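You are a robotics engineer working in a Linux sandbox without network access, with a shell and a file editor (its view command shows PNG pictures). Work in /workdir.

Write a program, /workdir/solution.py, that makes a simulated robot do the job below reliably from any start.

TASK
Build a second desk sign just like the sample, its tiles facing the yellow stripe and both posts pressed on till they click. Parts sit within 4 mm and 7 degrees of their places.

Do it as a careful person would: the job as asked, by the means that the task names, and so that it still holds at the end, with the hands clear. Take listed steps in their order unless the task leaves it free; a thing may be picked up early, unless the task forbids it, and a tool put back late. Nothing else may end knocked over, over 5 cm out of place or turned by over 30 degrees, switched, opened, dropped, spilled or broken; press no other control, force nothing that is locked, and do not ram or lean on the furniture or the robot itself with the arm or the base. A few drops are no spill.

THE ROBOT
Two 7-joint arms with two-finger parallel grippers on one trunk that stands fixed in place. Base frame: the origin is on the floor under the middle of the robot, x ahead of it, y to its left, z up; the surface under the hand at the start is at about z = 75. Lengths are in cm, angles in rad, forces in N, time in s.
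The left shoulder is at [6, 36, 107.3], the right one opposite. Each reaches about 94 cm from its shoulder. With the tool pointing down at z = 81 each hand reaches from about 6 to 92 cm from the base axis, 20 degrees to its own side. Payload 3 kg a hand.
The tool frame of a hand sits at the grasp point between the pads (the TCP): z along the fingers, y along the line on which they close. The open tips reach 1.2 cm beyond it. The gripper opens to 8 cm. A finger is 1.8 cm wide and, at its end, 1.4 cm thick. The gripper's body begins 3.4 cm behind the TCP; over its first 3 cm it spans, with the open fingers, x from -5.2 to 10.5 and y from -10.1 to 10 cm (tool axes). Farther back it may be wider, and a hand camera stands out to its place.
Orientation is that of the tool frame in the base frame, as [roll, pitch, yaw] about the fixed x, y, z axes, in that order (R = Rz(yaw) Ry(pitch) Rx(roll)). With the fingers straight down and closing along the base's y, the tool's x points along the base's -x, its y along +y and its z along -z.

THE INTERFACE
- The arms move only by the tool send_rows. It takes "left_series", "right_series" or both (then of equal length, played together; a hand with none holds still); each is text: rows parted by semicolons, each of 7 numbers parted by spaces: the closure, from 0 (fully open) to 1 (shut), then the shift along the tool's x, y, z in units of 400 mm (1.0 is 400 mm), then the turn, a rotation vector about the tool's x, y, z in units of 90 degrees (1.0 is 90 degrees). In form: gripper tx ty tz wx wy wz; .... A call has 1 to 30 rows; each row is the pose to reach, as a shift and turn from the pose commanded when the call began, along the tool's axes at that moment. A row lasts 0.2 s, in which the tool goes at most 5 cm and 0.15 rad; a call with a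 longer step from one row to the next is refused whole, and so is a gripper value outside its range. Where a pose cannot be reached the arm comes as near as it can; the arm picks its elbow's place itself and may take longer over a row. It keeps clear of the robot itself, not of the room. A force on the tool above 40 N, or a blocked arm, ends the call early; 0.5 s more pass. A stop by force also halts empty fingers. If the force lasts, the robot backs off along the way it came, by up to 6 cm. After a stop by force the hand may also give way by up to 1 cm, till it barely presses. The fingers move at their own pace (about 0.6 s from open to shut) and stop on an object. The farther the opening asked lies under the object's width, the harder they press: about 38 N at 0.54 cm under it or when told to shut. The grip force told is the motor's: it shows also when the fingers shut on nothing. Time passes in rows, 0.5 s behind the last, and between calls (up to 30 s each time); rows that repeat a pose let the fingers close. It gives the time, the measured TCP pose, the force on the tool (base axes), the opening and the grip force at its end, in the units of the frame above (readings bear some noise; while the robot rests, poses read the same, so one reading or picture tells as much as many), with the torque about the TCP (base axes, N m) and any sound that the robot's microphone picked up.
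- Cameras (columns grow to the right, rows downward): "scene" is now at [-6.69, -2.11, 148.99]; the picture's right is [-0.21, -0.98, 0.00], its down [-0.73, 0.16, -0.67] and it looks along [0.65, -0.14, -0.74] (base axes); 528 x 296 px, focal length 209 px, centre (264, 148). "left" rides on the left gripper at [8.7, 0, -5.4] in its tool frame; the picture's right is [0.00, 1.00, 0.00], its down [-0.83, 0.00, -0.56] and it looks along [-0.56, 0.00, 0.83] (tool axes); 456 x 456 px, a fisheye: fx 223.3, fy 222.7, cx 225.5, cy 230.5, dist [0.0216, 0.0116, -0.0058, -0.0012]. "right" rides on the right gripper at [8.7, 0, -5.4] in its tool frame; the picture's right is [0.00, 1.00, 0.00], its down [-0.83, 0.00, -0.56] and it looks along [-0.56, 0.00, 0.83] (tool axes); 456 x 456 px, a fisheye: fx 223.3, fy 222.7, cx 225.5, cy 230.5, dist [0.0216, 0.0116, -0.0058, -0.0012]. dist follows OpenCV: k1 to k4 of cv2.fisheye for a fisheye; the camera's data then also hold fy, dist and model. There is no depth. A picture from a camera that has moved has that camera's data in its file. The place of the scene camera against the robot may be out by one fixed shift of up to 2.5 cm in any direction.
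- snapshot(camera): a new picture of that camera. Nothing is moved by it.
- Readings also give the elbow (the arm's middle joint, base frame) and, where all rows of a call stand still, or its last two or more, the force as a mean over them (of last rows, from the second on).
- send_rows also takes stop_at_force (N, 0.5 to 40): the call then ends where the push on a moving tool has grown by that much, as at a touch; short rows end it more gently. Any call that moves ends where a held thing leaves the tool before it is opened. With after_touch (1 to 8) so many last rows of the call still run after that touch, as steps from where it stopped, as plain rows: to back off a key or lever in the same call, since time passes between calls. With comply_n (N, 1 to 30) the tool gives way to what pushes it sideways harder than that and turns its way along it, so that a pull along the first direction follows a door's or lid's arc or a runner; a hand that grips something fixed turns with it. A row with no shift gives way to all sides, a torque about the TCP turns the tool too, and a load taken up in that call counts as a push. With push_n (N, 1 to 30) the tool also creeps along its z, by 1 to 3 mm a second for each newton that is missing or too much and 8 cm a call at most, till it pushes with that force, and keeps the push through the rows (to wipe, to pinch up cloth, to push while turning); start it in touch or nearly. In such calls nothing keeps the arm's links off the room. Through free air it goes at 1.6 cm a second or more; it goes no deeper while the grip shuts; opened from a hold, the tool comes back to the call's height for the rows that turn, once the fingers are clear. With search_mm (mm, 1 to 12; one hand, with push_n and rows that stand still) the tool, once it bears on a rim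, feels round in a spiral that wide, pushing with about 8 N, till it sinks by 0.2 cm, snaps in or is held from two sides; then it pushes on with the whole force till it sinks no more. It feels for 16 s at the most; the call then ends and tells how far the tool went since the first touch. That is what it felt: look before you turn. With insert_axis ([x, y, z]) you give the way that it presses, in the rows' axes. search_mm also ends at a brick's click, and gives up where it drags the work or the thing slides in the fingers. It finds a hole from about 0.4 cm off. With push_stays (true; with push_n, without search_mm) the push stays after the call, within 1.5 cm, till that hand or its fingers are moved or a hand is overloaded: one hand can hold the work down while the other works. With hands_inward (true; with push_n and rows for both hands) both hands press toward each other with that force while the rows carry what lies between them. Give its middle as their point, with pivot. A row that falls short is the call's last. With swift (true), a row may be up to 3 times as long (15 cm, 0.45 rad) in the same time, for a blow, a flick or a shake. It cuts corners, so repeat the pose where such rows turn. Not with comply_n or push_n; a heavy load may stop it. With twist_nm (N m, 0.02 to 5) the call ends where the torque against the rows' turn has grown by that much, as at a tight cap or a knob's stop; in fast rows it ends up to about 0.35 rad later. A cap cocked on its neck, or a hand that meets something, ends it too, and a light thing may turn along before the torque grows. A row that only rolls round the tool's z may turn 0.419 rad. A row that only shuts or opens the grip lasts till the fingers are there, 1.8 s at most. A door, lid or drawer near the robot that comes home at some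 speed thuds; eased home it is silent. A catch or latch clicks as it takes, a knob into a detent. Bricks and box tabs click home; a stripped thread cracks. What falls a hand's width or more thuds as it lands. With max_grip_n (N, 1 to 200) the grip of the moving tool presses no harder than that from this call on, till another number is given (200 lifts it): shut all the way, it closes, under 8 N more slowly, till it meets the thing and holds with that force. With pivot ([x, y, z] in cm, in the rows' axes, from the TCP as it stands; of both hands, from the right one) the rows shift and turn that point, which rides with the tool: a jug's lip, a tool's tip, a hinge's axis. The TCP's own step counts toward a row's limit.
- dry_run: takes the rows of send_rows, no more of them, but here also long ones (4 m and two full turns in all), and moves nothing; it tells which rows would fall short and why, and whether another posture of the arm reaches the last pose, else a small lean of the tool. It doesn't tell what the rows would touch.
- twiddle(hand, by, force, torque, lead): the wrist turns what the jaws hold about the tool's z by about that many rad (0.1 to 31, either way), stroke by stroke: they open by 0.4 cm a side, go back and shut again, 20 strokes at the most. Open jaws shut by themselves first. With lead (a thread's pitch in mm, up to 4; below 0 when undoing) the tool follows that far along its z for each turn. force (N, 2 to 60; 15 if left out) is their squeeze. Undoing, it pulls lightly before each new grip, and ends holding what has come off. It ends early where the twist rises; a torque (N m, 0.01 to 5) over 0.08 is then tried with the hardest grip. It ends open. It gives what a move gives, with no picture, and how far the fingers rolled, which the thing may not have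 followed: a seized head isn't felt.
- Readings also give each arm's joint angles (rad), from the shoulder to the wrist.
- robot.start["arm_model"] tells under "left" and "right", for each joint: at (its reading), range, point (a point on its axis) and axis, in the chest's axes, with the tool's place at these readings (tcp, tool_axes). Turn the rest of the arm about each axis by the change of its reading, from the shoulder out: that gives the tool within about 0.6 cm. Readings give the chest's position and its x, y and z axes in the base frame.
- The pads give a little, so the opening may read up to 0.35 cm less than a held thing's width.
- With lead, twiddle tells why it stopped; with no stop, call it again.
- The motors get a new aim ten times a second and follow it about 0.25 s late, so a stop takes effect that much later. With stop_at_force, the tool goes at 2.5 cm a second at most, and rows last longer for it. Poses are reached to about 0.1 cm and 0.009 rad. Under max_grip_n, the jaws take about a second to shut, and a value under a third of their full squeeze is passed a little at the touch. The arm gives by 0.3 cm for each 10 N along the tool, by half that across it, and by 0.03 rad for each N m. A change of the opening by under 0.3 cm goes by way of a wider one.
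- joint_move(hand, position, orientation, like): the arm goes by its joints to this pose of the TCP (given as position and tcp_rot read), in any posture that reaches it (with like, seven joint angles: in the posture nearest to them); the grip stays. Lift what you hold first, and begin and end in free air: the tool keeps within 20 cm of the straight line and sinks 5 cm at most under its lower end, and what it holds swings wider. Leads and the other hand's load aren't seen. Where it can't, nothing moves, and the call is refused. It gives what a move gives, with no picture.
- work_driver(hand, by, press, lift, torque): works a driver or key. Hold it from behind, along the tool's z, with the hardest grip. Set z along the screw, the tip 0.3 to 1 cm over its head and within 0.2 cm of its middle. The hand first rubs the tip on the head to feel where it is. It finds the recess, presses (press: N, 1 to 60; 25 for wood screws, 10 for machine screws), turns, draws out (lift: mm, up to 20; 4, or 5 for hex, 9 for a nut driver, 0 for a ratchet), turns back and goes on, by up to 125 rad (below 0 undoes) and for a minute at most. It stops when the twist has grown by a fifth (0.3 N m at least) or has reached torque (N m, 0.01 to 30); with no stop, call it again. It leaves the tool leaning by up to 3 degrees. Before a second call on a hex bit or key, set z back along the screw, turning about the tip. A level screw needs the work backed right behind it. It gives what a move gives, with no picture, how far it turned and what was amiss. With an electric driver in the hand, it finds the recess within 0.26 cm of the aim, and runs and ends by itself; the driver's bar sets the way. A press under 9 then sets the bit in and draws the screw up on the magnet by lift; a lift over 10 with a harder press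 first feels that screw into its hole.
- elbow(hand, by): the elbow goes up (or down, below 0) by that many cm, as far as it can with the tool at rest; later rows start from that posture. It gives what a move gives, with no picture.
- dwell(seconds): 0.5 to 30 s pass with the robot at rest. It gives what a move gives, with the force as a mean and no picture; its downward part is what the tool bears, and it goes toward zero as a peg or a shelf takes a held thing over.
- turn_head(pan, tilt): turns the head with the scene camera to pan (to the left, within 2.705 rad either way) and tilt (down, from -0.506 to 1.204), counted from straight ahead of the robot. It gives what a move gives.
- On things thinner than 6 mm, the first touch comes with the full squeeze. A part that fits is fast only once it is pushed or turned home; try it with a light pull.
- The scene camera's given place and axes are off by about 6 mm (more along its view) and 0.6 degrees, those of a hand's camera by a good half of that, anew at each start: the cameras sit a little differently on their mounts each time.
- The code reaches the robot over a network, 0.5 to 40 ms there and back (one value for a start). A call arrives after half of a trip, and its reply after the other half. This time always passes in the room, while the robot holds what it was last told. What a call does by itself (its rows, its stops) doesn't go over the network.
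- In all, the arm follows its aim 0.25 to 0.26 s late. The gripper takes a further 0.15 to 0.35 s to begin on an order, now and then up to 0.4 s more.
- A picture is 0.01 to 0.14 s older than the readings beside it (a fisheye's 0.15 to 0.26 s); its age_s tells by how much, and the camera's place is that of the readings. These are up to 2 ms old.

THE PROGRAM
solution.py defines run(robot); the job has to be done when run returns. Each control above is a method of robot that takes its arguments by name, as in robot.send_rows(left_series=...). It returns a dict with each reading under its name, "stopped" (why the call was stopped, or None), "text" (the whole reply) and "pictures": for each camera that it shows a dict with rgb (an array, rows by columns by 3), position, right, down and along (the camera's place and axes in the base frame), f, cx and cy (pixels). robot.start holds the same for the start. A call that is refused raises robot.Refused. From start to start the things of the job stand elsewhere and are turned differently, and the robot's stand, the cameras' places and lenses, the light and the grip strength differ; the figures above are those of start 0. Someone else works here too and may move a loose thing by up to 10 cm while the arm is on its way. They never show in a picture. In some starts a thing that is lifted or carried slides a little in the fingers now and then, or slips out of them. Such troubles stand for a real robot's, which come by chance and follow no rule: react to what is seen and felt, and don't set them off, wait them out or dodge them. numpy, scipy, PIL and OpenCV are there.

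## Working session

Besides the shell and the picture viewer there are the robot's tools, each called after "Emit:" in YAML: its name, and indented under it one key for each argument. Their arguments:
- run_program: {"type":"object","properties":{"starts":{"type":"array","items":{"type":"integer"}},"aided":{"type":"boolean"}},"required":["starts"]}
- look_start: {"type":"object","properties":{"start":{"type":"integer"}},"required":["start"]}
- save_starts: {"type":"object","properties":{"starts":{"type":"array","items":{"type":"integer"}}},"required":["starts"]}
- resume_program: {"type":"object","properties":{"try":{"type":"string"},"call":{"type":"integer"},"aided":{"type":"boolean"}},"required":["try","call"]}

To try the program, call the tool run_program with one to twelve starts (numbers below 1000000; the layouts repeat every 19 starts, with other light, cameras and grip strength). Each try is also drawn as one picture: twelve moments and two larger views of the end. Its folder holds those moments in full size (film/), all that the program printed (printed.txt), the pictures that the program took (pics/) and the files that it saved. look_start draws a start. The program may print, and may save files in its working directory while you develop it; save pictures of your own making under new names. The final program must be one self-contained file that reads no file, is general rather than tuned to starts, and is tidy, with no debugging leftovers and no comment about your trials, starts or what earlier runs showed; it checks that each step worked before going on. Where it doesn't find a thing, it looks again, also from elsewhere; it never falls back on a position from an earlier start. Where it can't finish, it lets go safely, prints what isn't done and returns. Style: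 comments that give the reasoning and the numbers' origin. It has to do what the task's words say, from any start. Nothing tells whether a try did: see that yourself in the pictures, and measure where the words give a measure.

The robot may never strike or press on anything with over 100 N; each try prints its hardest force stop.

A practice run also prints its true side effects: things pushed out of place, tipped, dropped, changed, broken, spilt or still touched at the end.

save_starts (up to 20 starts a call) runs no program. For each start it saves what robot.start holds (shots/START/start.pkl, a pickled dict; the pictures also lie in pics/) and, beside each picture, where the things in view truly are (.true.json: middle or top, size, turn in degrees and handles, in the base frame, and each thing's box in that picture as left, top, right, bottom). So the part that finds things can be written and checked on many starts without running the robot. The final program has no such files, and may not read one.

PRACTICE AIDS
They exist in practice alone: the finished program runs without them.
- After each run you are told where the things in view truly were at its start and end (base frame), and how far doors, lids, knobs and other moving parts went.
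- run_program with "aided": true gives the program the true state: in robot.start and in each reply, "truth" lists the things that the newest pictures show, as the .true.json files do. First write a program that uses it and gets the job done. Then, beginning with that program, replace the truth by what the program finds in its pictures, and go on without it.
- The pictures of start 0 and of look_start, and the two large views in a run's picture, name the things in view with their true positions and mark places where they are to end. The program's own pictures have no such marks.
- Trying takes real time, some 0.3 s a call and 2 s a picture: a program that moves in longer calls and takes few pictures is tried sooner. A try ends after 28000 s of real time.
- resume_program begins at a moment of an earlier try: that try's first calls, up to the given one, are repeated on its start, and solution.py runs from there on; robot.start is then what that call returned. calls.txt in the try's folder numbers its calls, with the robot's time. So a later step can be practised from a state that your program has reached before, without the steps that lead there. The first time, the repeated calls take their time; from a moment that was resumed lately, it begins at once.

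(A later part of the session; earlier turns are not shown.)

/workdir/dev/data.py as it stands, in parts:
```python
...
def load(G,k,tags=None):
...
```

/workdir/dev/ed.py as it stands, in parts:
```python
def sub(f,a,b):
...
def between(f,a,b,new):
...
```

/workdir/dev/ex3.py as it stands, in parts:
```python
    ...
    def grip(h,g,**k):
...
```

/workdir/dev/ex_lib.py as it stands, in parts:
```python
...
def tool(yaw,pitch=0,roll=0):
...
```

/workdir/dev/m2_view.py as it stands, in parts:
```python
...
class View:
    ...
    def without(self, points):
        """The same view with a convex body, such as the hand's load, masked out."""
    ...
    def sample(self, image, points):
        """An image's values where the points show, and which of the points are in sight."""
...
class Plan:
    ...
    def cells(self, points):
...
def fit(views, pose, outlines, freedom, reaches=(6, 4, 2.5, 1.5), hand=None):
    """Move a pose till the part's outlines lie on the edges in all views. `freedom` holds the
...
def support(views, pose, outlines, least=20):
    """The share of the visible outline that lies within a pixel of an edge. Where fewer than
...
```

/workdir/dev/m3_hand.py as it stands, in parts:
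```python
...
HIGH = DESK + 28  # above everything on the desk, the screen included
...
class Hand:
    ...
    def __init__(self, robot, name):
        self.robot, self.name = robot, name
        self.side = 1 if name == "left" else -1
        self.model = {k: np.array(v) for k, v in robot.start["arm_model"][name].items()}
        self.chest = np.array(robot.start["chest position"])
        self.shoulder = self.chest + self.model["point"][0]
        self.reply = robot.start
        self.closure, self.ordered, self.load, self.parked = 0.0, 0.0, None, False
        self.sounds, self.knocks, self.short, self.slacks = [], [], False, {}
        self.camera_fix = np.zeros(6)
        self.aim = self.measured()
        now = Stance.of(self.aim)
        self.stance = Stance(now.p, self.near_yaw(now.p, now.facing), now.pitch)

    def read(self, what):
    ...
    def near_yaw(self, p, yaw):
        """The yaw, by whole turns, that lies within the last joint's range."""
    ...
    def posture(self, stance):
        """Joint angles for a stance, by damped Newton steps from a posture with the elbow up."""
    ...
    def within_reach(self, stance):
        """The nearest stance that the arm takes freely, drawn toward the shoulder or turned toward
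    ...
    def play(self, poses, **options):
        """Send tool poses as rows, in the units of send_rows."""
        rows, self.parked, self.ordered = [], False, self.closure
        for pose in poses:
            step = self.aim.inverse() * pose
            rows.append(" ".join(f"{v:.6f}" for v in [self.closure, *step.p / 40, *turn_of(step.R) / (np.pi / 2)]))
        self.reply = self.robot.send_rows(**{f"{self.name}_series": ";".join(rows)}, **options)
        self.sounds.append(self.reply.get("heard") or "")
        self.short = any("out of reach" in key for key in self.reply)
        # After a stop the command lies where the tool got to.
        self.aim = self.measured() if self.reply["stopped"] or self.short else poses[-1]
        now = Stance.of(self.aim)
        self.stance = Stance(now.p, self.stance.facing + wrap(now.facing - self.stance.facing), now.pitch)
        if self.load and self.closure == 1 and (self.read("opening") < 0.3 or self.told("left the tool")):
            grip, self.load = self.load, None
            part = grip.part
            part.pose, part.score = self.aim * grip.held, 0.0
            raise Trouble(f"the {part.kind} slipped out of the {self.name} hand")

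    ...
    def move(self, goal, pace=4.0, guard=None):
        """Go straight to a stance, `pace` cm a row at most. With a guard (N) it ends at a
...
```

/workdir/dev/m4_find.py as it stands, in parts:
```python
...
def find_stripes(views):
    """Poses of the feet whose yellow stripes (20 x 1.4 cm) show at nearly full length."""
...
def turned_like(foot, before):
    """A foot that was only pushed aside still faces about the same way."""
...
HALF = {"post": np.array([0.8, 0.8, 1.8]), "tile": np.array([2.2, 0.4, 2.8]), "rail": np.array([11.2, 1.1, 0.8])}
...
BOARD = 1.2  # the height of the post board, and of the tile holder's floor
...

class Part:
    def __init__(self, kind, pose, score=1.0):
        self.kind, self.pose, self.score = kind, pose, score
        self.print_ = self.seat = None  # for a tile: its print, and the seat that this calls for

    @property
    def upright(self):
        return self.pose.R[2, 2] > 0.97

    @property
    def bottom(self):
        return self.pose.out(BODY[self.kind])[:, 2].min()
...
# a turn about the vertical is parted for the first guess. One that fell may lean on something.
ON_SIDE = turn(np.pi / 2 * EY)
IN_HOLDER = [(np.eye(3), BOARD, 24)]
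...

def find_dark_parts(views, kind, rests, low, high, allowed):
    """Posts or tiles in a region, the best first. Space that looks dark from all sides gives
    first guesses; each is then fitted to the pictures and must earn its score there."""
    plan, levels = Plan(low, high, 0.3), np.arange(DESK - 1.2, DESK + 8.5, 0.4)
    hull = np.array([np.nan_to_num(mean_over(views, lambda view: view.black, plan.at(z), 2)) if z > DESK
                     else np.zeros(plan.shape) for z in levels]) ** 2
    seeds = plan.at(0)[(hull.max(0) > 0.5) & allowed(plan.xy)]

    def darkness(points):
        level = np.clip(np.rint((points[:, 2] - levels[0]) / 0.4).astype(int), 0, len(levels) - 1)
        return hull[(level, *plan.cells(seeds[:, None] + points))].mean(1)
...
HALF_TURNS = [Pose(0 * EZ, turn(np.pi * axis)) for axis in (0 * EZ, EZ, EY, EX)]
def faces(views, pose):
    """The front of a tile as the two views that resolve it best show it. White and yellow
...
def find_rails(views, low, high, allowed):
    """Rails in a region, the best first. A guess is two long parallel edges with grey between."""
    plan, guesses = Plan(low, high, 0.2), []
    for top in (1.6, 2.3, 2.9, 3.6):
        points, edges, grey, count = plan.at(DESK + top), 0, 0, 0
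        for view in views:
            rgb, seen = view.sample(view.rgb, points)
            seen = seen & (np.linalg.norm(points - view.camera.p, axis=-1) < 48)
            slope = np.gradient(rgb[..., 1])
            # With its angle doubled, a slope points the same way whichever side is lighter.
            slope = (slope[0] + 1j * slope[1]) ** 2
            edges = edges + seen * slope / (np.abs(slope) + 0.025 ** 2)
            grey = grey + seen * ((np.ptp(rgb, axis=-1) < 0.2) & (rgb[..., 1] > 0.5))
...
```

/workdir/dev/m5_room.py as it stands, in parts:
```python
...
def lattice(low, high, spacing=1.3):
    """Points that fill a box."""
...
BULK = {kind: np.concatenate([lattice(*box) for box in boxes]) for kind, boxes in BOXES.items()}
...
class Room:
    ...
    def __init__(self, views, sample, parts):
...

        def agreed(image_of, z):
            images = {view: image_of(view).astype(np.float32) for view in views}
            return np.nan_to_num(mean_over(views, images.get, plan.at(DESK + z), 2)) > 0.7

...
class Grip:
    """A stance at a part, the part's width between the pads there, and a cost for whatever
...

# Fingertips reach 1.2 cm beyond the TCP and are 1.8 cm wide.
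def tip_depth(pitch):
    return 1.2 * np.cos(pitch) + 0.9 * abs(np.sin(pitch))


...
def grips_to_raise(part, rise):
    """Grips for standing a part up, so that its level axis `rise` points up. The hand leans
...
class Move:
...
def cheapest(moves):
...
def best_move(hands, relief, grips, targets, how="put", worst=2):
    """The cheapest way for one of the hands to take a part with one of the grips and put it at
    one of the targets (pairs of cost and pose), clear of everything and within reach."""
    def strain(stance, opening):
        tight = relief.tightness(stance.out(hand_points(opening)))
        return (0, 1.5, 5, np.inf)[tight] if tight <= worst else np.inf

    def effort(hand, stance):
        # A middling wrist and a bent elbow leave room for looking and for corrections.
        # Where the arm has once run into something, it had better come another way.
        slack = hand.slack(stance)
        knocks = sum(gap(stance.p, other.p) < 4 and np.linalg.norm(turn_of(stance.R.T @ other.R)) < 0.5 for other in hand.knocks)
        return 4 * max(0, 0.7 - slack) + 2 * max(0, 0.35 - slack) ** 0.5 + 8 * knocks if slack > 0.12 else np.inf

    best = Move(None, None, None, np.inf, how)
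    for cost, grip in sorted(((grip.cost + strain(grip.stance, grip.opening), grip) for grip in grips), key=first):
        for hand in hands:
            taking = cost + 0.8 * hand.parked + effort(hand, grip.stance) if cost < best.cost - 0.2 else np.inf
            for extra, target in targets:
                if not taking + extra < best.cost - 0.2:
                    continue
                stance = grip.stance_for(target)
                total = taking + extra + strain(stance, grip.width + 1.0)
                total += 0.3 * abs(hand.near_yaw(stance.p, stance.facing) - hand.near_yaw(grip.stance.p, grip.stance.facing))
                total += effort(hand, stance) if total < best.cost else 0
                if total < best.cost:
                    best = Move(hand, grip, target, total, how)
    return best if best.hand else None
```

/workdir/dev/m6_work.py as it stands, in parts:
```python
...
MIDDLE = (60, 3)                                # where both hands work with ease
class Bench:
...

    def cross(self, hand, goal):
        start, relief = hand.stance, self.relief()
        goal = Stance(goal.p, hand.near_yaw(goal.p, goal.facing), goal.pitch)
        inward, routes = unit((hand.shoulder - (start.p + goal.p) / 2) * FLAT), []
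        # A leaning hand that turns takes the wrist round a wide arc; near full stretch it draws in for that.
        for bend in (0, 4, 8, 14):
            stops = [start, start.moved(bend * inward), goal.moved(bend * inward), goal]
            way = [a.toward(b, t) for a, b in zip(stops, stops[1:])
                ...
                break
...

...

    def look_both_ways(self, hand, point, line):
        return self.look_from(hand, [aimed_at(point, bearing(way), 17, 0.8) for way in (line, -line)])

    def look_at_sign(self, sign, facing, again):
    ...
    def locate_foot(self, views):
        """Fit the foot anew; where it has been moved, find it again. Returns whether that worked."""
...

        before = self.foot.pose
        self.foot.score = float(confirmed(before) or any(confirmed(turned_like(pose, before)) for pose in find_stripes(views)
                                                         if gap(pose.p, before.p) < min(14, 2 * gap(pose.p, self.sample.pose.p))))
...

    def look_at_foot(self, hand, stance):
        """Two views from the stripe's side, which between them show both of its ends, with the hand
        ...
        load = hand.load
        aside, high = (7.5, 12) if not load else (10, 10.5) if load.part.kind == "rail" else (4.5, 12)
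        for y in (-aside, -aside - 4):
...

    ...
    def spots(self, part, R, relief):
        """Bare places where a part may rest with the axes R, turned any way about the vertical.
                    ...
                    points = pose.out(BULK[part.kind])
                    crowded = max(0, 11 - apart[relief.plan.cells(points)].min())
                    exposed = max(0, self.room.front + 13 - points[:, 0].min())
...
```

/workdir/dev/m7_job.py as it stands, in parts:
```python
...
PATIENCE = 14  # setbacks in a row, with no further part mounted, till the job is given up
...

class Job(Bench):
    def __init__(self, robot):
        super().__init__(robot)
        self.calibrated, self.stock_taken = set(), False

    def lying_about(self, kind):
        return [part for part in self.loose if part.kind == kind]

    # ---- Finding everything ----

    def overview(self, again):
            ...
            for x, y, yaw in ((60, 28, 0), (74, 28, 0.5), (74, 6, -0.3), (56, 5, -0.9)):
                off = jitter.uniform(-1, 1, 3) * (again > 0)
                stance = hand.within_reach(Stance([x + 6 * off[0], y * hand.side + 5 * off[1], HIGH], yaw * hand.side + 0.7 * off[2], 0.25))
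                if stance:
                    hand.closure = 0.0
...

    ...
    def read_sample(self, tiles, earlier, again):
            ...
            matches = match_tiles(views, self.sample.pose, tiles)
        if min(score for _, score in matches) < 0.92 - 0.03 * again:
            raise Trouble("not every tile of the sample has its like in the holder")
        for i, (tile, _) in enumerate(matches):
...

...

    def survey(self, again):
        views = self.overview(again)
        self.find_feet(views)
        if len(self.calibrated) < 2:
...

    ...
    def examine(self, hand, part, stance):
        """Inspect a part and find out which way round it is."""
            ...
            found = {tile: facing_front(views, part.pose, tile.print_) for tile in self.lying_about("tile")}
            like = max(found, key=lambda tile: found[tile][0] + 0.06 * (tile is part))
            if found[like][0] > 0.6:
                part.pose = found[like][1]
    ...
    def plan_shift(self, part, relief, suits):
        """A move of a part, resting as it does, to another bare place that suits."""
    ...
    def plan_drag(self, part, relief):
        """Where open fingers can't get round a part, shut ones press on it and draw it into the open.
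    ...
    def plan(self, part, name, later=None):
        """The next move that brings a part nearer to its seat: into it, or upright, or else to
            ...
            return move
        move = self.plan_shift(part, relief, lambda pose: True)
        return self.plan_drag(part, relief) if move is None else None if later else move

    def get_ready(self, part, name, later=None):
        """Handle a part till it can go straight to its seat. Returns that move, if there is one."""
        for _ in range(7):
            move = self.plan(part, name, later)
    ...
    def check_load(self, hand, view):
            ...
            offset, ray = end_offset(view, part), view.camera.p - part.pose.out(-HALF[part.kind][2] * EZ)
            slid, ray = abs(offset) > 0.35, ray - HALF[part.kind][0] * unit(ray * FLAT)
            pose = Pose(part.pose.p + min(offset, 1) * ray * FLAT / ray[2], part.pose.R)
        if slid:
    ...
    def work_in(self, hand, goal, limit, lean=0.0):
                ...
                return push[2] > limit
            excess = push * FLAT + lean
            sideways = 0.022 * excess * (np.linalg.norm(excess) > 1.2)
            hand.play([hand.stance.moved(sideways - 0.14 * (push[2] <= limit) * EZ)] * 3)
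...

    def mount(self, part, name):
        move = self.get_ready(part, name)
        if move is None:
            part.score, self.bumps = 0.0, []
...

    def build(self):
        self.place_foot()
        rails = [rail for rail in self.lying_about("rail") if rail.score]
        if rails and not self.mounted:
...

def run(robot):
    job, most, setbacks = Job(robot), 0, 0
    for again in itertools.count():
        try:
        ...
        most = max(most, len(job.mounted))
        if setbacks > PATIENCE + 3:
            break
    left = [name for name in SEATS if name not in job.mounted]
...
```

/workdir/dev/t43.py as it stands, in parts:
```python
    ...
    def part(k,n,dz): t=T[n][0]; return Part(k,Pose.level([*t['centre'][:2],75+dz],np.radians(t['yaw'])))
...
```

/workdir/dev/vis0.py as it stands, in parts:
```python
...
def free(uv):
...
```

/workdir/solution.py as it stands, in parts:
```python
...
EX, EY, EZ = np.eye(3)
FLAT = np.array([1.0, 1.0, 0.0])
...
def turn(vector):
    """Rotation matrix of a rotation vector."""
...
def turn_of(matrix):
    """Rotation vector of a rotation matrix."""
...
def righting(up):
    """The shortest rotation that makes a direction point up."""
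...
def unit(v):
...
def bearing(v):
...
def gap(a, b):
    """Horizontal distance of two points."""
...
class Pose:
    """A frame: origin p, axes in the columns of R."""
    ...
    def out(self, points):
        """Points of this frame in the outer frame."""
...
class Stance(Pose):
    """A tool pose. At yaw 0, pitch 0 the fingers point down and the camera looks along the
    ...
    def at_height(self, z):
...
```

```bash
cd /workdir/dev; for f in m[1-7]_*.py; do awk -v f=$f 'length>120{print f":"NR": "$0}' $f; done
```

```text
m3_hand.py:94:         self.reply = self.robot.joint_move(hand=self.name, position=self.read("position"), orientation=self.read("tcp_rot"),
m3_hand.py:137:         rows = max(np.linalg.norm(goal.p - start.p) / pace, np.hypot(goal.facing - start.facing, goal.pitch - start.pitch) / 0.13)
m4_find.py:92:         "tile": np.array([[x, 0, z] for x in (-1.8, 1.8) for z in (-1.4, 0, 1.2, 2.3)] + [[-0.6, 0, 2.3], [0.6, 0, 2.3]])}
m4_find.py:168: RESTS = {"post": [(R, floor, count) for R, count in ((np.eye(3), 1), (turn(np.pi / 2 * EX), 8)) for floor in (0, BOARD)],
m4_find.py:169:          "tile": IN_HOLDER + [(np.eye(3), 0, 24), (ON_SIDE, 0, 24)] + [(turn(np.pi / 2 * EX), floor, 12) for floor in (0, BOARD, 2.2)]}
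m4_find.py:170: LEANING = {kind: [(turn(np.radians(tilt) * EX) @ R, floor, 12) for tilt in (30, 65, 115, 150) for R in edges for floor in (0, BOARD)]
m4_find.py:346:             layers = cv2.blur(cv2.warpAffine(layers, M, (size, size), flags=cv2.WARP_INVERSE_MAP + cv2.INTER_LINEAR), (1, 111))
m5_room.py:31:                        lattice((-4.5, -4.5, -14), (4.5, 4.5, -11), 3), lattice((-6.5, -6.5, -32), (6.5, 6.5, -18), 4.5)])
m5_room.py:43:     return cv2.fillConvexPoly(np.zeros(mask.shape, np.uint8), cv2.convexHull(cv2.findNonZero(mask.astype(np.uint8))), 1) > 0
m5_room.py:63:         rough = agreed(lambda view: cv2.morphologyEx(view.shades["metal"], cv2.MORPH_GRADIENT, np.ones((5, 5))) > 0.15, 0.6)
m5_room.py:108:         discs = [cv2.getStructuringElement(cv2.MORPH_ELLIPSE, (2 * round(m / room.plan.cell) + 1,) * 2) for m in self.MARGINS]
m5_room.py:159:     return [Grip(foot, Stance(foot.pose.out([x, 0, 1.15 + tip_depth(lean)]), foot.pose.yaw + flip, lean), 2.4, abs(x) ** 0.5)
m5_room.py:240:         knocks = sum(gap(stance.p, other.p) < 4 and np.linalg.norm(turn_of(stance.R.T @ other.R)) < 0.5 for other in hand.knocks)
m5_room.py:252:                 total += 0.3 * abs(hand.near_yaw(stance.p, stance.facing) - hand.near_yaw(grip.stance.p, grip.stance.facing))
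m6_work.py:117:             free = (np.linalg.norm(xy - around[:2], axis=-1) < radius + length) & ~self.room.router[self.room.plan.cells(xy)]
m6_work.py:175:         self.foot.score = float(confirmed(before) or any(confirmed(turned_like(pose, before)) for pose in find_stripes(views)
m6_work.py:176:                                                          if gap(pose.p, before.p) < min(14, 2 * gap(pose.p, self.sample.pose.p))))
m6_work.py:188:             if self.locate_foot([view.without(view.tool.out(load.held.out(BULK[load.part.kind]))) if load else view for view in views]):
m6_work.py:249:                     free.append((gap(pose.p, MIDDLE) / 12 + gap(pose.p, part.pose.p) / 20 + crowded / 2 + exposed / 2, pose))
m7_job.py:11: ALL_ROUND = 0.15 * np.array([(0, 0), (1, 0), (-1, 0), (0, 1), (0, -1), (1.5, 1.5), (-1.5, -1.5), (1.5, -1.5), (-1.5, 1.5)])
m7_job.py:43:                 stance = hand.within_reach(Stance([x + 6 * off[0], y * hand.side + 5 * off[1], HIGH], yaw * hand.side + 0.7 * off[2], 0.25))
m7_job.py:105:                 tile.pose = max((tile.pose, tile.pose * HALF_TURNS[1]), key=lambda pose: np.std(faces(views, pose) or [0]))
m7_job.py:205:         return cheapest(best_move(self.hands, relief, grips_to_raise(part, rise), spots(righting(rise) @ R)) for rise in rises)
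m7_job.py:216:                 grips = [Grip(rail, Stance(rail.pose.out(x * EX) + (wide + 0.85) * way + (high + 1.2) * EZ, bearing(way) + flip),
m7_job.py:229:             grips = [Grip(part, Stance(part.pose.out(x * EX), yaw, lean).at_height(top + tip_depth(lean)), 0, abs(x) / 2, 0)
m7_job.py:317:             self.examine(hand, part, move.grip.stance if move else Stance(part.pose.p, bearing(part.pose.p - hand.shoulder)))
m7_job.py:375:             pose = fit([view], Pose([*pose.p[:2], part.pose.p[2]], pose.R), part.outlines, [0.2, 0.02, 0, 0, 0.01, 0.002], (3, 2))
m7_job.py:499:             fits = [support(views, fit(views, pose, part.outlines, [0.1, 0.05, 0.03, 0.02, 0.002, 0.005], (3, 2, 1.5)), part.outlines)
m7_job.py:510:         stances = [Stance(foot.pose.out([0, -7.5, 12]), foot.pose.yaw + flip, lean) for flip in (0, np.pi) for lean in (0, -0.2)]
```

```bash
cd /workdir/dev; cat > e9.py <<'EOF'
from ed import *
f='m3_hand.py'
sub(f,'''        self.closure, self.ordered, self.load, self.parked = 0.0, 0.0, None, False
        self.sounds, self.knocks, self.short, self.slacks = [], [], False, {}
        self.camera_fix = np.zeros(6)
''','''        self.closure = self.ordered = 0.0  # for the next rows, and as last sent
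        self.load = None                   # the grip, while something is held
        self.parked = self.short = False   # at rest; the last call fell short of its rows
        self.sounds, self.knocks = [], []  # what was heard; stances at which the arm was stopped
        self.slacks = {}
        self.camera_fix = np.zeros(6)      # shift and turn of the camera from its nominal mount
''')
sub(f,'''        self.reply = self.robot.joint_move(hand=self.name, position=self.read("position"), orientation=self.read("tcp_rot"),
                                           like=self.posture(self.stance).tolist())
''','''        self.reply = self.robot.joint_move(hand=self.name, position=self.read("position"),
                                           orientation=self.read("tcp_rot"), like=self.posture(self.stance).tolist())
''')
sub(f,'''        rows = max(np.linalg.norm(goal.p - start.p) / pace, np.hypot(goal.facing - start.facing, goal.pitch - start.pitch) / 0.13)
''','''        # A row may go 5 cm and turn by 0.15 rad.
        angle = np.hypot(goal.facing - start.facing, goal.pitch - start.pitch)
        rows = max(np.linalg.norm(goal.p - start.p) / pace, angle / 0.13)
''')
sub(f,'''        if self.load and self.closure == 1 and (self.read("opening") < 0.3''','''        # The thinnest part, a tile, holds the fingers 7 mm apart.
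        if self.load and self.closure == 1 and (self.read("opening") < 0.3''')
f='m4_find.py'
sub(f,'''        "tile": np.array([[x, 0, z] for x in (-1.8, 1.8) for z in (-1.4, 0, 1.2, 2.3)] + [[-0.6, 0, 2.3], [0.6, 0, 2.3]])}
''','''        "tile": np.array([[x, 0, z] for x in (-1.8, 1.8) for z in (-1.4, 0, 1.2, 2.3)]
                         + [[x, 0, 2.3] for x in (-0.6, 0.6)])}
# Points 7 mm or more outside the part, which should not.
''')
between(f,'ON_SIDE = turn(','\n\ndef find_dark_parts','''ON_SIDE, LYING = turn(np.pi / 2 * EY), turn(np.pi / 2 * EX)
IN_HOLDER = [(np.eye(3), BOARD, 24)]
RESTS = {"post": [(R, floor, count) for R, count in ((np.eye(3), 1), (LYING, 8)) for floor in (0, BOARD)],
         "tile": IN_HOLDER + [(np.eye(3), 0, 24), (ON_SIDE, 0, 24)] + [(LYING, floor, 12) for floor in (0, BOARD, 2.2)]}
LEANING = {kind: [(turn(np.radians(tilt) * EX) @ R, floor, 12)
                  for tilt in (30, 65, 115, 150) for R in edges for floor in (0, BOARD)]
           for kind, edges in (("post", [np.eye(3)]), ("tile", [np.eye(3), ON_SIDE]))}
''')
sub(f,'''            layers = cv2.blur(cv2.warpAffine(layers, M, (size, size), flags=cv2.WARP_INVERSE_MAP + cv2.INTER_LINEAR), (1, 111))
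            for reach, R in ((5.5, np.eye(3)), (4, turn(np.pi / 2 * EX))):
''','''            layers = cv2.warpAffine(layers, M, (size, size), flags=cv2.WARP_INVERSE_MAP + cv2.INTER_LINEAR)
            # In cells, the rail is 111 long, and its edges lie 5.5 from its middle, or 4 if it is on its side.
            layers = cv2.blur(layers, (1, 111))
            for reach, R in ((5.5, np.eye(3)), (4, LYING)):
''')
sub(f,'''    for top in (1.6, 2.3, 2.9, 3.6):
''','''    # The heights of its top: flat or on its side, on the desk or on the board.
    for top in (1.6, 2.3, 2.9, 3.6):
''')
sub(f,'''class Part:
    def __init__(self, kind, pose, score=1.0):''','''class Part:
    """A thing on the desk. Its score says how well the pictures bear it out; 0 means lost."""

    def __init__(self, kind, pose, score=1.0):''')
f='m5_room.py'
sub(f,'''                       lattice((-4.5, -4.5, -14), (4.5, 4.5, -11), 3), lattice((-6.5, -6.5, -32), (6.5, 6.5, -18), 4.5)])
''','''                       lattice((-4.5, -4.5, -14), (4.5, 4.5, -11), 3),
                       lattice((-6.5, -6.5, -32), (6.5, 6.5, -18), 4.5)])
''')
sub(f,'''    return cv2.fillConvexPoly(np.zeros(mask.shape, np.uint8), cv2.convexHull(cv2.findNonZero(mask.astype(np.uint8))), 1) > 0
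''','''    hull = cv2.convexHull(cv2.findNonZero(mask.astype(np.uint8)))
    return cv2.fillConvexPoly(np.zeros(mask.shape, np.uint8), hull, 1) > 0
''')
sub(f,'''        rough = agreed(lambda view: cv2.morphologyEx(view.shades["metal"], cv2.MORPH_GRADIENT, np.ones((5, 5))) > 0.15, 0.6)
''','''        patch = np.ones((5, 5))
        rough = agreed(lambda view: cv2.morphologyEx(view.shades["metal"], cv2.MORPH_GRADIENT, patch) > 0.15, 0.6)
''')
sub(f,'''        def agreed(image_of, z):
''','''        def agreed(image_of, z):
            """The cells at a height for which most views tell the same."""
''')
sub(f,'''        discs = [cv2.getStructuringElement(cv2.MORPH_ELLIPSE, (2 * round(m / room.plan.cell) + 1,) * 2) for m in self.MARGINS]
        self.widened = [cv2.dilate(heights, disc) for disc in discs]
''','''        sizes = [2 * round(margin / room.plan.cell) + 1 for margin in self.MARGINS]
        self.widened = [cv2.dilate(heights, cv2.getStructuringElement(cv2.MORPH_ELLIPSE, (n, n))) for n in sizes]
''')
sub(f,'''    return [Grip(foot, Stance(foot.pose.out([x, 0, 1.15 + tip_depth(lean)]), foot.pose.yaw + flip, lean), 2.4, abs(x) ** 0.5)
            for x in places for flip in (0, np.pi) for lean in leans]
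''','''    """The ridge is 2.4 cm wide; the tips stop 1.5 mm above the flange."""
    pose = foot.pose
    return [Grip(foot, Stance(pose.out([x, 0, 1.15 + tip_depth(lean)]), pose.yaw + flip, lean), 2.4, abs(x) ** 0.5)
            for x in places for flip in (0, np.pi) for lean in leans]
''')
sub(f,'''# Fingertips reach 1.2 cm beyond the TCP and are 1.8 cm wide.
def tip_depth(pitch):
''','''def tip_depth(pitch):
    """How far the fingertips reach below the TCP. They end 1.2 cm beyond it and are 1.8 cm wide."""
''')
sub(f,'''        knocks = sum(gap(stance.p, other.p) < 4 and np.linalg.norm(turn_of(stance.R.T @ other.R)) < 0.5 for other in hand.knocks)
''','''        knocks = sum(gap(stance.p, other.p) < 4 and np.linalg.norm(turn_of(stance.R.T @ other.R)) < 0.5
                     for other in hand.knocks)
''')
sub(f,'''                total = taking + extra + strain(stance, grip.width + 1.0)
                total += 0.3 * abs(hand.near_yaw(stance.p, stance.facing) - hand.near_yaw(grip.stance.p, grip.stance.facing))
''','''                twist = hand.near_yaw(stance.p, stance.facing) - hand.near_yaw(grip.stance.p, grip.stance.facing)
                total = taking + extra + strain(stance, grip.width + 1.0) + 0.3 * abs(twist)
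''')
sub(f,'''    one of the targets (pairs of cost and pose), clear of everything and within reach."""''',
'''    one of the targets (pairs of cost and pose), clear of everything and within reach. Costs only
    rank the ways: up to 2 is comfortable, 5 or more means millimetres of room or a strained arm."""''')
f='m6_work.py'
sub(f,'''            free = (np.linalg.norm(xy - around[:2], axis=-1) < radius + length) & ~self.room.router[self.room.plan.cells(xy)]
''','''            free = np.linalg.norm(xy - around[:2], axis=-1) < radius + length
            free &= ~self.room.router[self.room.plan.cells(xy)]
''')
between(f,'''        before = self.foot.pose
        self.foot.score''','''    def look_at_foot''','''        def guesses(before):
            yield before
            # It may be moved by 10 cm, and the sample's stripe must not be taken for it.
            for pose in find_stripes(views):
                if gap(pose.p, before.p) < min(14, 2 * gap(pose.p, self.sample.pose.p)):
                    yield turned_like(pose, before)

        self.foot.score = float(any(map(confirmed, guesses(self.foot.pose))))
        return self.foot.score

''')
sub(f,'''            if self.locate_foot([view.without(view.tool.out(load.held.out(BULK[load.part.kind]))) if load else view for view in views]):
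''','''            if self.locate_foot([view.without(view.tool.out(carried)) for view in views]):
''')
sub(f,'''        aside, high = (7.5, 12) if not load''','''        carried = load.held.out(BULK[load.part.kind]) if load else np.zeros((0, 3))
        aside, high = (7.5, 12) if not load''')
sub(f,'''                    free.append((gap(pose.p, MIDDLE) / 12 + gap(pose.p, part.pose.p) / 20 + crowded / 2 + exposed / 2, pose))
''','''                    far = gap(pose.p, MIDDLE) / 12 + gap(pose.p, part.pose.p) / 20
                    free.append((far + crowded / 2 + exposed / 2, pose))
''')
sub(f,'''                    crowded = max(0, 11 -''','''                    # The hand's body reaches 10 cm to either side; a part that falls tumbles up to 13.
                    crowded = max(0, 11 -''')
sub(f,'''    def cross(self, hand, goal):
''','''    def cross(self, hand, goal):
        """The way of `travel`, for this hand alone."""
''')
sub(f,'''    def look_both_ways(self, hand, point, line):
''','''    def look_both_ways(self, hand, point, line):
        """Two slanting views of a point, from either end of a line through it."""
''')
f='m7_job.py'
sub(f,'''ALL_ROUND = 0.15 * np.array([(0, 0), (1, 0), (-1, 0), (0, 1), (0, -1), (1.5, 1.5), (-1.5, -1.5), (1.5, -1.5), (-1.5, 1.5)])
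''','''# Where a hole is tried on its pin, in turn; the steps are about as big as the cameras' error.
ALL_ROUND = 0.15 * np.array([(0, 0), (1, 0), (-1, 0), (0, 1), (0, -1),
                             (1.5, 1.5), (-1.5, -1.5), (1.5, -1.5), (-1.5, 1.5)])
''')
sub(f,'''class Job(Bench):
    def __init__(self, robot):
        super().__init__(robot)
        self.calibrated, self.stock_taken = set(), False
''','''class Job(Bench):
    """Finds the parts, gets them ready and mounts them."""

    def __init__(self, robot):
        super().__init__(robot)
        self.calibrated, self.stock_taken = set(), False
        self.free_force = np.zeros(3)  # the force reading just before a load touches its seat
''')
sub(f,'''                off = jitter.uniform(-1, 1, 3) * (again > 0)
                stance = hand.within_reach(Stance([x + 6 * off[0], y * hand.side + 5 * off[1], HIGH], yaw * hand.side + 0.7 * off[2], 0.25))
''','''                x, y, yaw = [x, y * hand.side, yaw * hand.side] + jitter.uniform(-1, 1, 3) * [6, 5, 0.7] * (again > 0)
                stance = hand.within_reach(Stance([x, y, HIGH], yaw, 0.25))
''')
sub(f,'''                tile.pose = max((tile.pose, tile.pose * HALF_TURNS[1]), key=lambda pose: np.std(faces(views, pose) or [0]))
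''','''                # A spare tile's print is noted too, lest it be taken for one that is needed.
                sides = tile.pose, tile.pose * HALF_TURNS[1]
                tile.pose = max(sides, key=lambda pose: np.std(faces(views, pose) or [0]))
''')
sub(f,'''        return cheapest(best_move(self.hands, relief, grips_to_raise(part, rise), spots(righting(rise) @ R)) for rise in rises)
''','''        return cheapest(best_move(self.hands, relief, grips_to_raise(part, rise), spots(righting(rise) @ R))
                        for rise in rises)
''')
sub(f,'''                grips = [Grip(rail, Stance(rail.pose.out(x * EX) + (wide + 0.85) * way + (high + 1.2) * EZ, bearing(way) + flip),
                              0, abs(x) / 2, 0) for x in (0, -3, 3) for flip in (-np.pi / 2, np.pi / 2)]
''','''                edge = (wide + 0.85) * way + (high + tip_depth(0)) * EZ
                grips = [Grip(rail, Stance(rail.pose.out(x * EX) + edge, bearing(way) + flip), 0, abs(x) / 2, 0)
                         for x in (0, -3, 3) for flip in (-np.pi / 2, np.pi / 2)]
''')
sub(f,'''            grips = [Grip(part, Stance(part.pose.out(x * EX), yaw, lean).at_height(top + tip_depth(lean)), 0, abs(x) / 2, 0)
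                     for x in''','''            grips = [Grip(part, Stance(part.pose.out(x * EX), yaw, lean).at_height(top + tip_depth(lean)),
                          0, abs(x) / 2, 0)
                     for x in''')
sub(f,'''            self.examine(hand, part, move.grip.stance if move else Stance(part.pose.p, bearing(part.pose.p - hand.shoulder)))
''','''            stance = move.grip.stance if move else Stance(part.pose.p, bearing(part.pose.p - hand.shoulder))
            self.examine(hand, part, stance)
''')
sub(f,'''            pose = fit([view], Pose([*pose.p[:2], part.pose.p[2]], pose.R), part.outlines, [0.2, 0.02, 0, 0, 0.01, 0.002], (3, 2))
''','''            pose = Pose([*pose.p[:2], part.pose.p[2]], pose.R)
            pose = fit([view], pose, part.outlines, [0.2, 0.02, 0, 0, 0.01, 0.002], (3, 2))
''')
sub(f,'''            fits = [support(views, fit(views, pose, part.outlines, [0.1, 0.05, 0.03, 0.02, 0.002, 0.005], (3, 2, 1.5)), part.outlines)
                    for pose in poses]
''','''            play = [0.1, 0.05, 0.03, 0.02, 0.002, 0.005]
            fits = [support(views, fit(views, pose, part.outlines, play, (3, 2, 1.5)), part.outlines) for pose in poses]
''')
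sub(f,'''        stances = [Stance(foot.pose.out([0, -7.5, 12]), foot.pose.yaw + flip, lean) for flip in (0, np.pi) for lean in (0, -0.2)]
''','''        stances = [Stance(foot.pose.out([0, -7.5, 12]), foot.pose.yaw + flip, lean)
                   for flip in (0, np.pi) for lean in (0, -0.2)]
''')
sub(f,'''        move = self.plan_shift(part, relief, lambda pose: True)
        return self.plan_drag(part, relief) if move is None else None if later else move
''','''        move = self.plan_shift(part, relief, lambda pose: True)
        if move is None:
            return self.plan_drag(part, relief)
        # A move to just any place can wait till the part's turn has come.
        return None if later else move
''')
sub(f,'''    def survey(self, again):
''','''    def survey(self, again):
        """Learn, or check, where everything is. `again` counts the surveys, so each looks from elsewhere."""
''')
sub(f,'''    def mount(self, part, name):
''','''    def mount(self, part, name):
        """Take a part, measure the foot and the grip once more, seat the part and look at it."""
''')
sub(f,'''    def build(self):
''','''    def build(self):
        """Mount what is still missing, and end with a look at the whole sign."""
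''')
sub(f,'''def run(robot):
''','''def run(robot):
    """Survey and build, and after a setback do so again from where things stand."""
''')
sub(f,'''        if setbacks > PATIENCE + 3:
''','''        # After giving up, a few more rounds only serve to set down a load and withdraw.
        if setbacks > PATIENCE + 3:
''')
sub(f,'''        if min(score for _, score in matches) < 0.92 - 0.03 * again:
''','''        # If new views keep failing that mark, the camera is a blurry one and the best match will do.
        if min(score for _, score in matches) < 0.92 - 0.03 * again:
''')
sub(f,'''            like = max(found, key=lambda tile: found[tile][0] + 0.06 * (tile is part))
''','''            # Unlike prints match by up to 0.05 less than like ones, so doubt keeps the tile's name.
            like = max(found, key=lambda tile: found[tile][0] + 0.06 * (tile is part))
''')
sub(f,'''            excess = push * FLAT + lean
''','''            # The force reading is good to about 1 N; beyond that the hand gives way.
            excess = push * FLAT + lean
''')
sub(f,'''            slid, ray = abs(offset) > 0.35, ray - HALF[part.kind][0] * unit(ray * FLAT)
''','''            # The pick itself errs by 2 mm at most; more than 3.5 is a slide.
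            slid, ray = abs(offset) > 0.35, ray - HALF[part.kind][0] * unit(ray * FLAT)
''')
EOF
python e9.py && ./build.sh && awk 'length>120{print NR": "$0}' ../solution.py; wc -l ../solution.py; sed -n '/def without/,/return view/p' m2_view.py; grep -n -i "start\b\|trial\|run \|earlier\|debug\|TODO" ../solution.py | head -30
```

```text
2075 ../solution.py
    def without(self, points):
        """The same view with a convex body, such as the hand's load, masked out."""
        shadow = np.zeros(self.free.shape, np.uint8)
        for uv in self.project(points):
            cv2.circle(shadow, tuple(np.rint(uv).astype(int).tolist()), 7, 1, -1)
        if shadow.any():
            cv2.fillConvexPoly(shadow, cv2.convexHull(cv2.findNonZero(shadow)), 1)
        view = copy.copy(self)
        view.free = self.free * (shadow == 0)
        return view
313:    run = unit(view.project(pose.out(outline.points + 0.02 * outline.along)) - uv)
353:        start = places(x, found)
354:        J = np.array([places(x + 0.01 * scale[i] * np.eye(len(x))[i], found) - start for i in moving]).T / 0.01
358:            say = weights / (1 + ((targets - start - J @ step) / (softness * reach)) ** 2) ** 2
360:                                   (J.T * say) @ (targets - start) - x[moving] / scale[moving])
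391:        self.model = {k: np.array(v) for k, v in robot.start["arm_model"][name].items()}
392:        self.chest = np.array(robot.start["chest position"])
394:        self.reply = robot.start
512:        start = Stance(self.aim.p, self.stance.facing, self.stance.pitch)
515:        angle = np.hypot(goal.facing - start.facing, goal.pitch - start.pitch)
516:        rows = max(np.linalg.norm(goal.p - start.p) / pace, angle / 0.13)
517:        # Free moves start and end softly (top speed 1.5 times the mean) and rest for two rows,
522:        path = [start.toward(goal, t) for t in share]
922:                # The best two of each direction, as the foot or a board may run the same way.
1181:        # Where the arm has once run into something, it had better come another way.
1250:        start, relief = hand.stance, self.relief()
1252:        inward, routes = unit((hand.shoulder - (start.p + goal.p) / 2) * FLAT), []
1255:            stops = [start, start.moved(bend * inward), goal.moved(bend * inward), goal]
1551:    def look_at_tiles(self, tiles, far_side, earlier):
1559:            tile.refine(views + earlier)
1562:    def read_sample(self, tiles, earlier, again):
1564:        views = self.look_at_tiles(tiles, False, earlier)
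1570:            views += self.look_at_tiles(tiles, True, earlier)
```

```bash
cd /workdir; ls; wc -l solution.py; python -m py_compile solution.py && echo ok; python -m pyflakes solution.py 2>&1 | head; cd dev; timeout 500 python t54.py 1 2 2>&1 | tail -20
```

```text
dev
pics
runs
shots
solution.py
start0
2075 solution.py
ok
python3.13: No module named pyflakes
1 front 50.2 tape-front 39.8 inland 3->14 [63.  8.] -161 foot put l p0.00 off0 c0.4 ->[72.  8.] y-131 | rail put r p0.33 off3 c11.6 ->[58.  0.] y-85 | rail roll l p0.00 off2 c1.0 | rail: rail mount l p0.33 off4 c7.4 4s
2 front 50.2 tape-front 39.8 inland 0->15 [58. -4.] -63 foot put r p0.00 off0 c0.6 ->[72. -5.] y-63 | post put r p0.87 off2 c2.4 ->[62. -8.] y-26 6s
```

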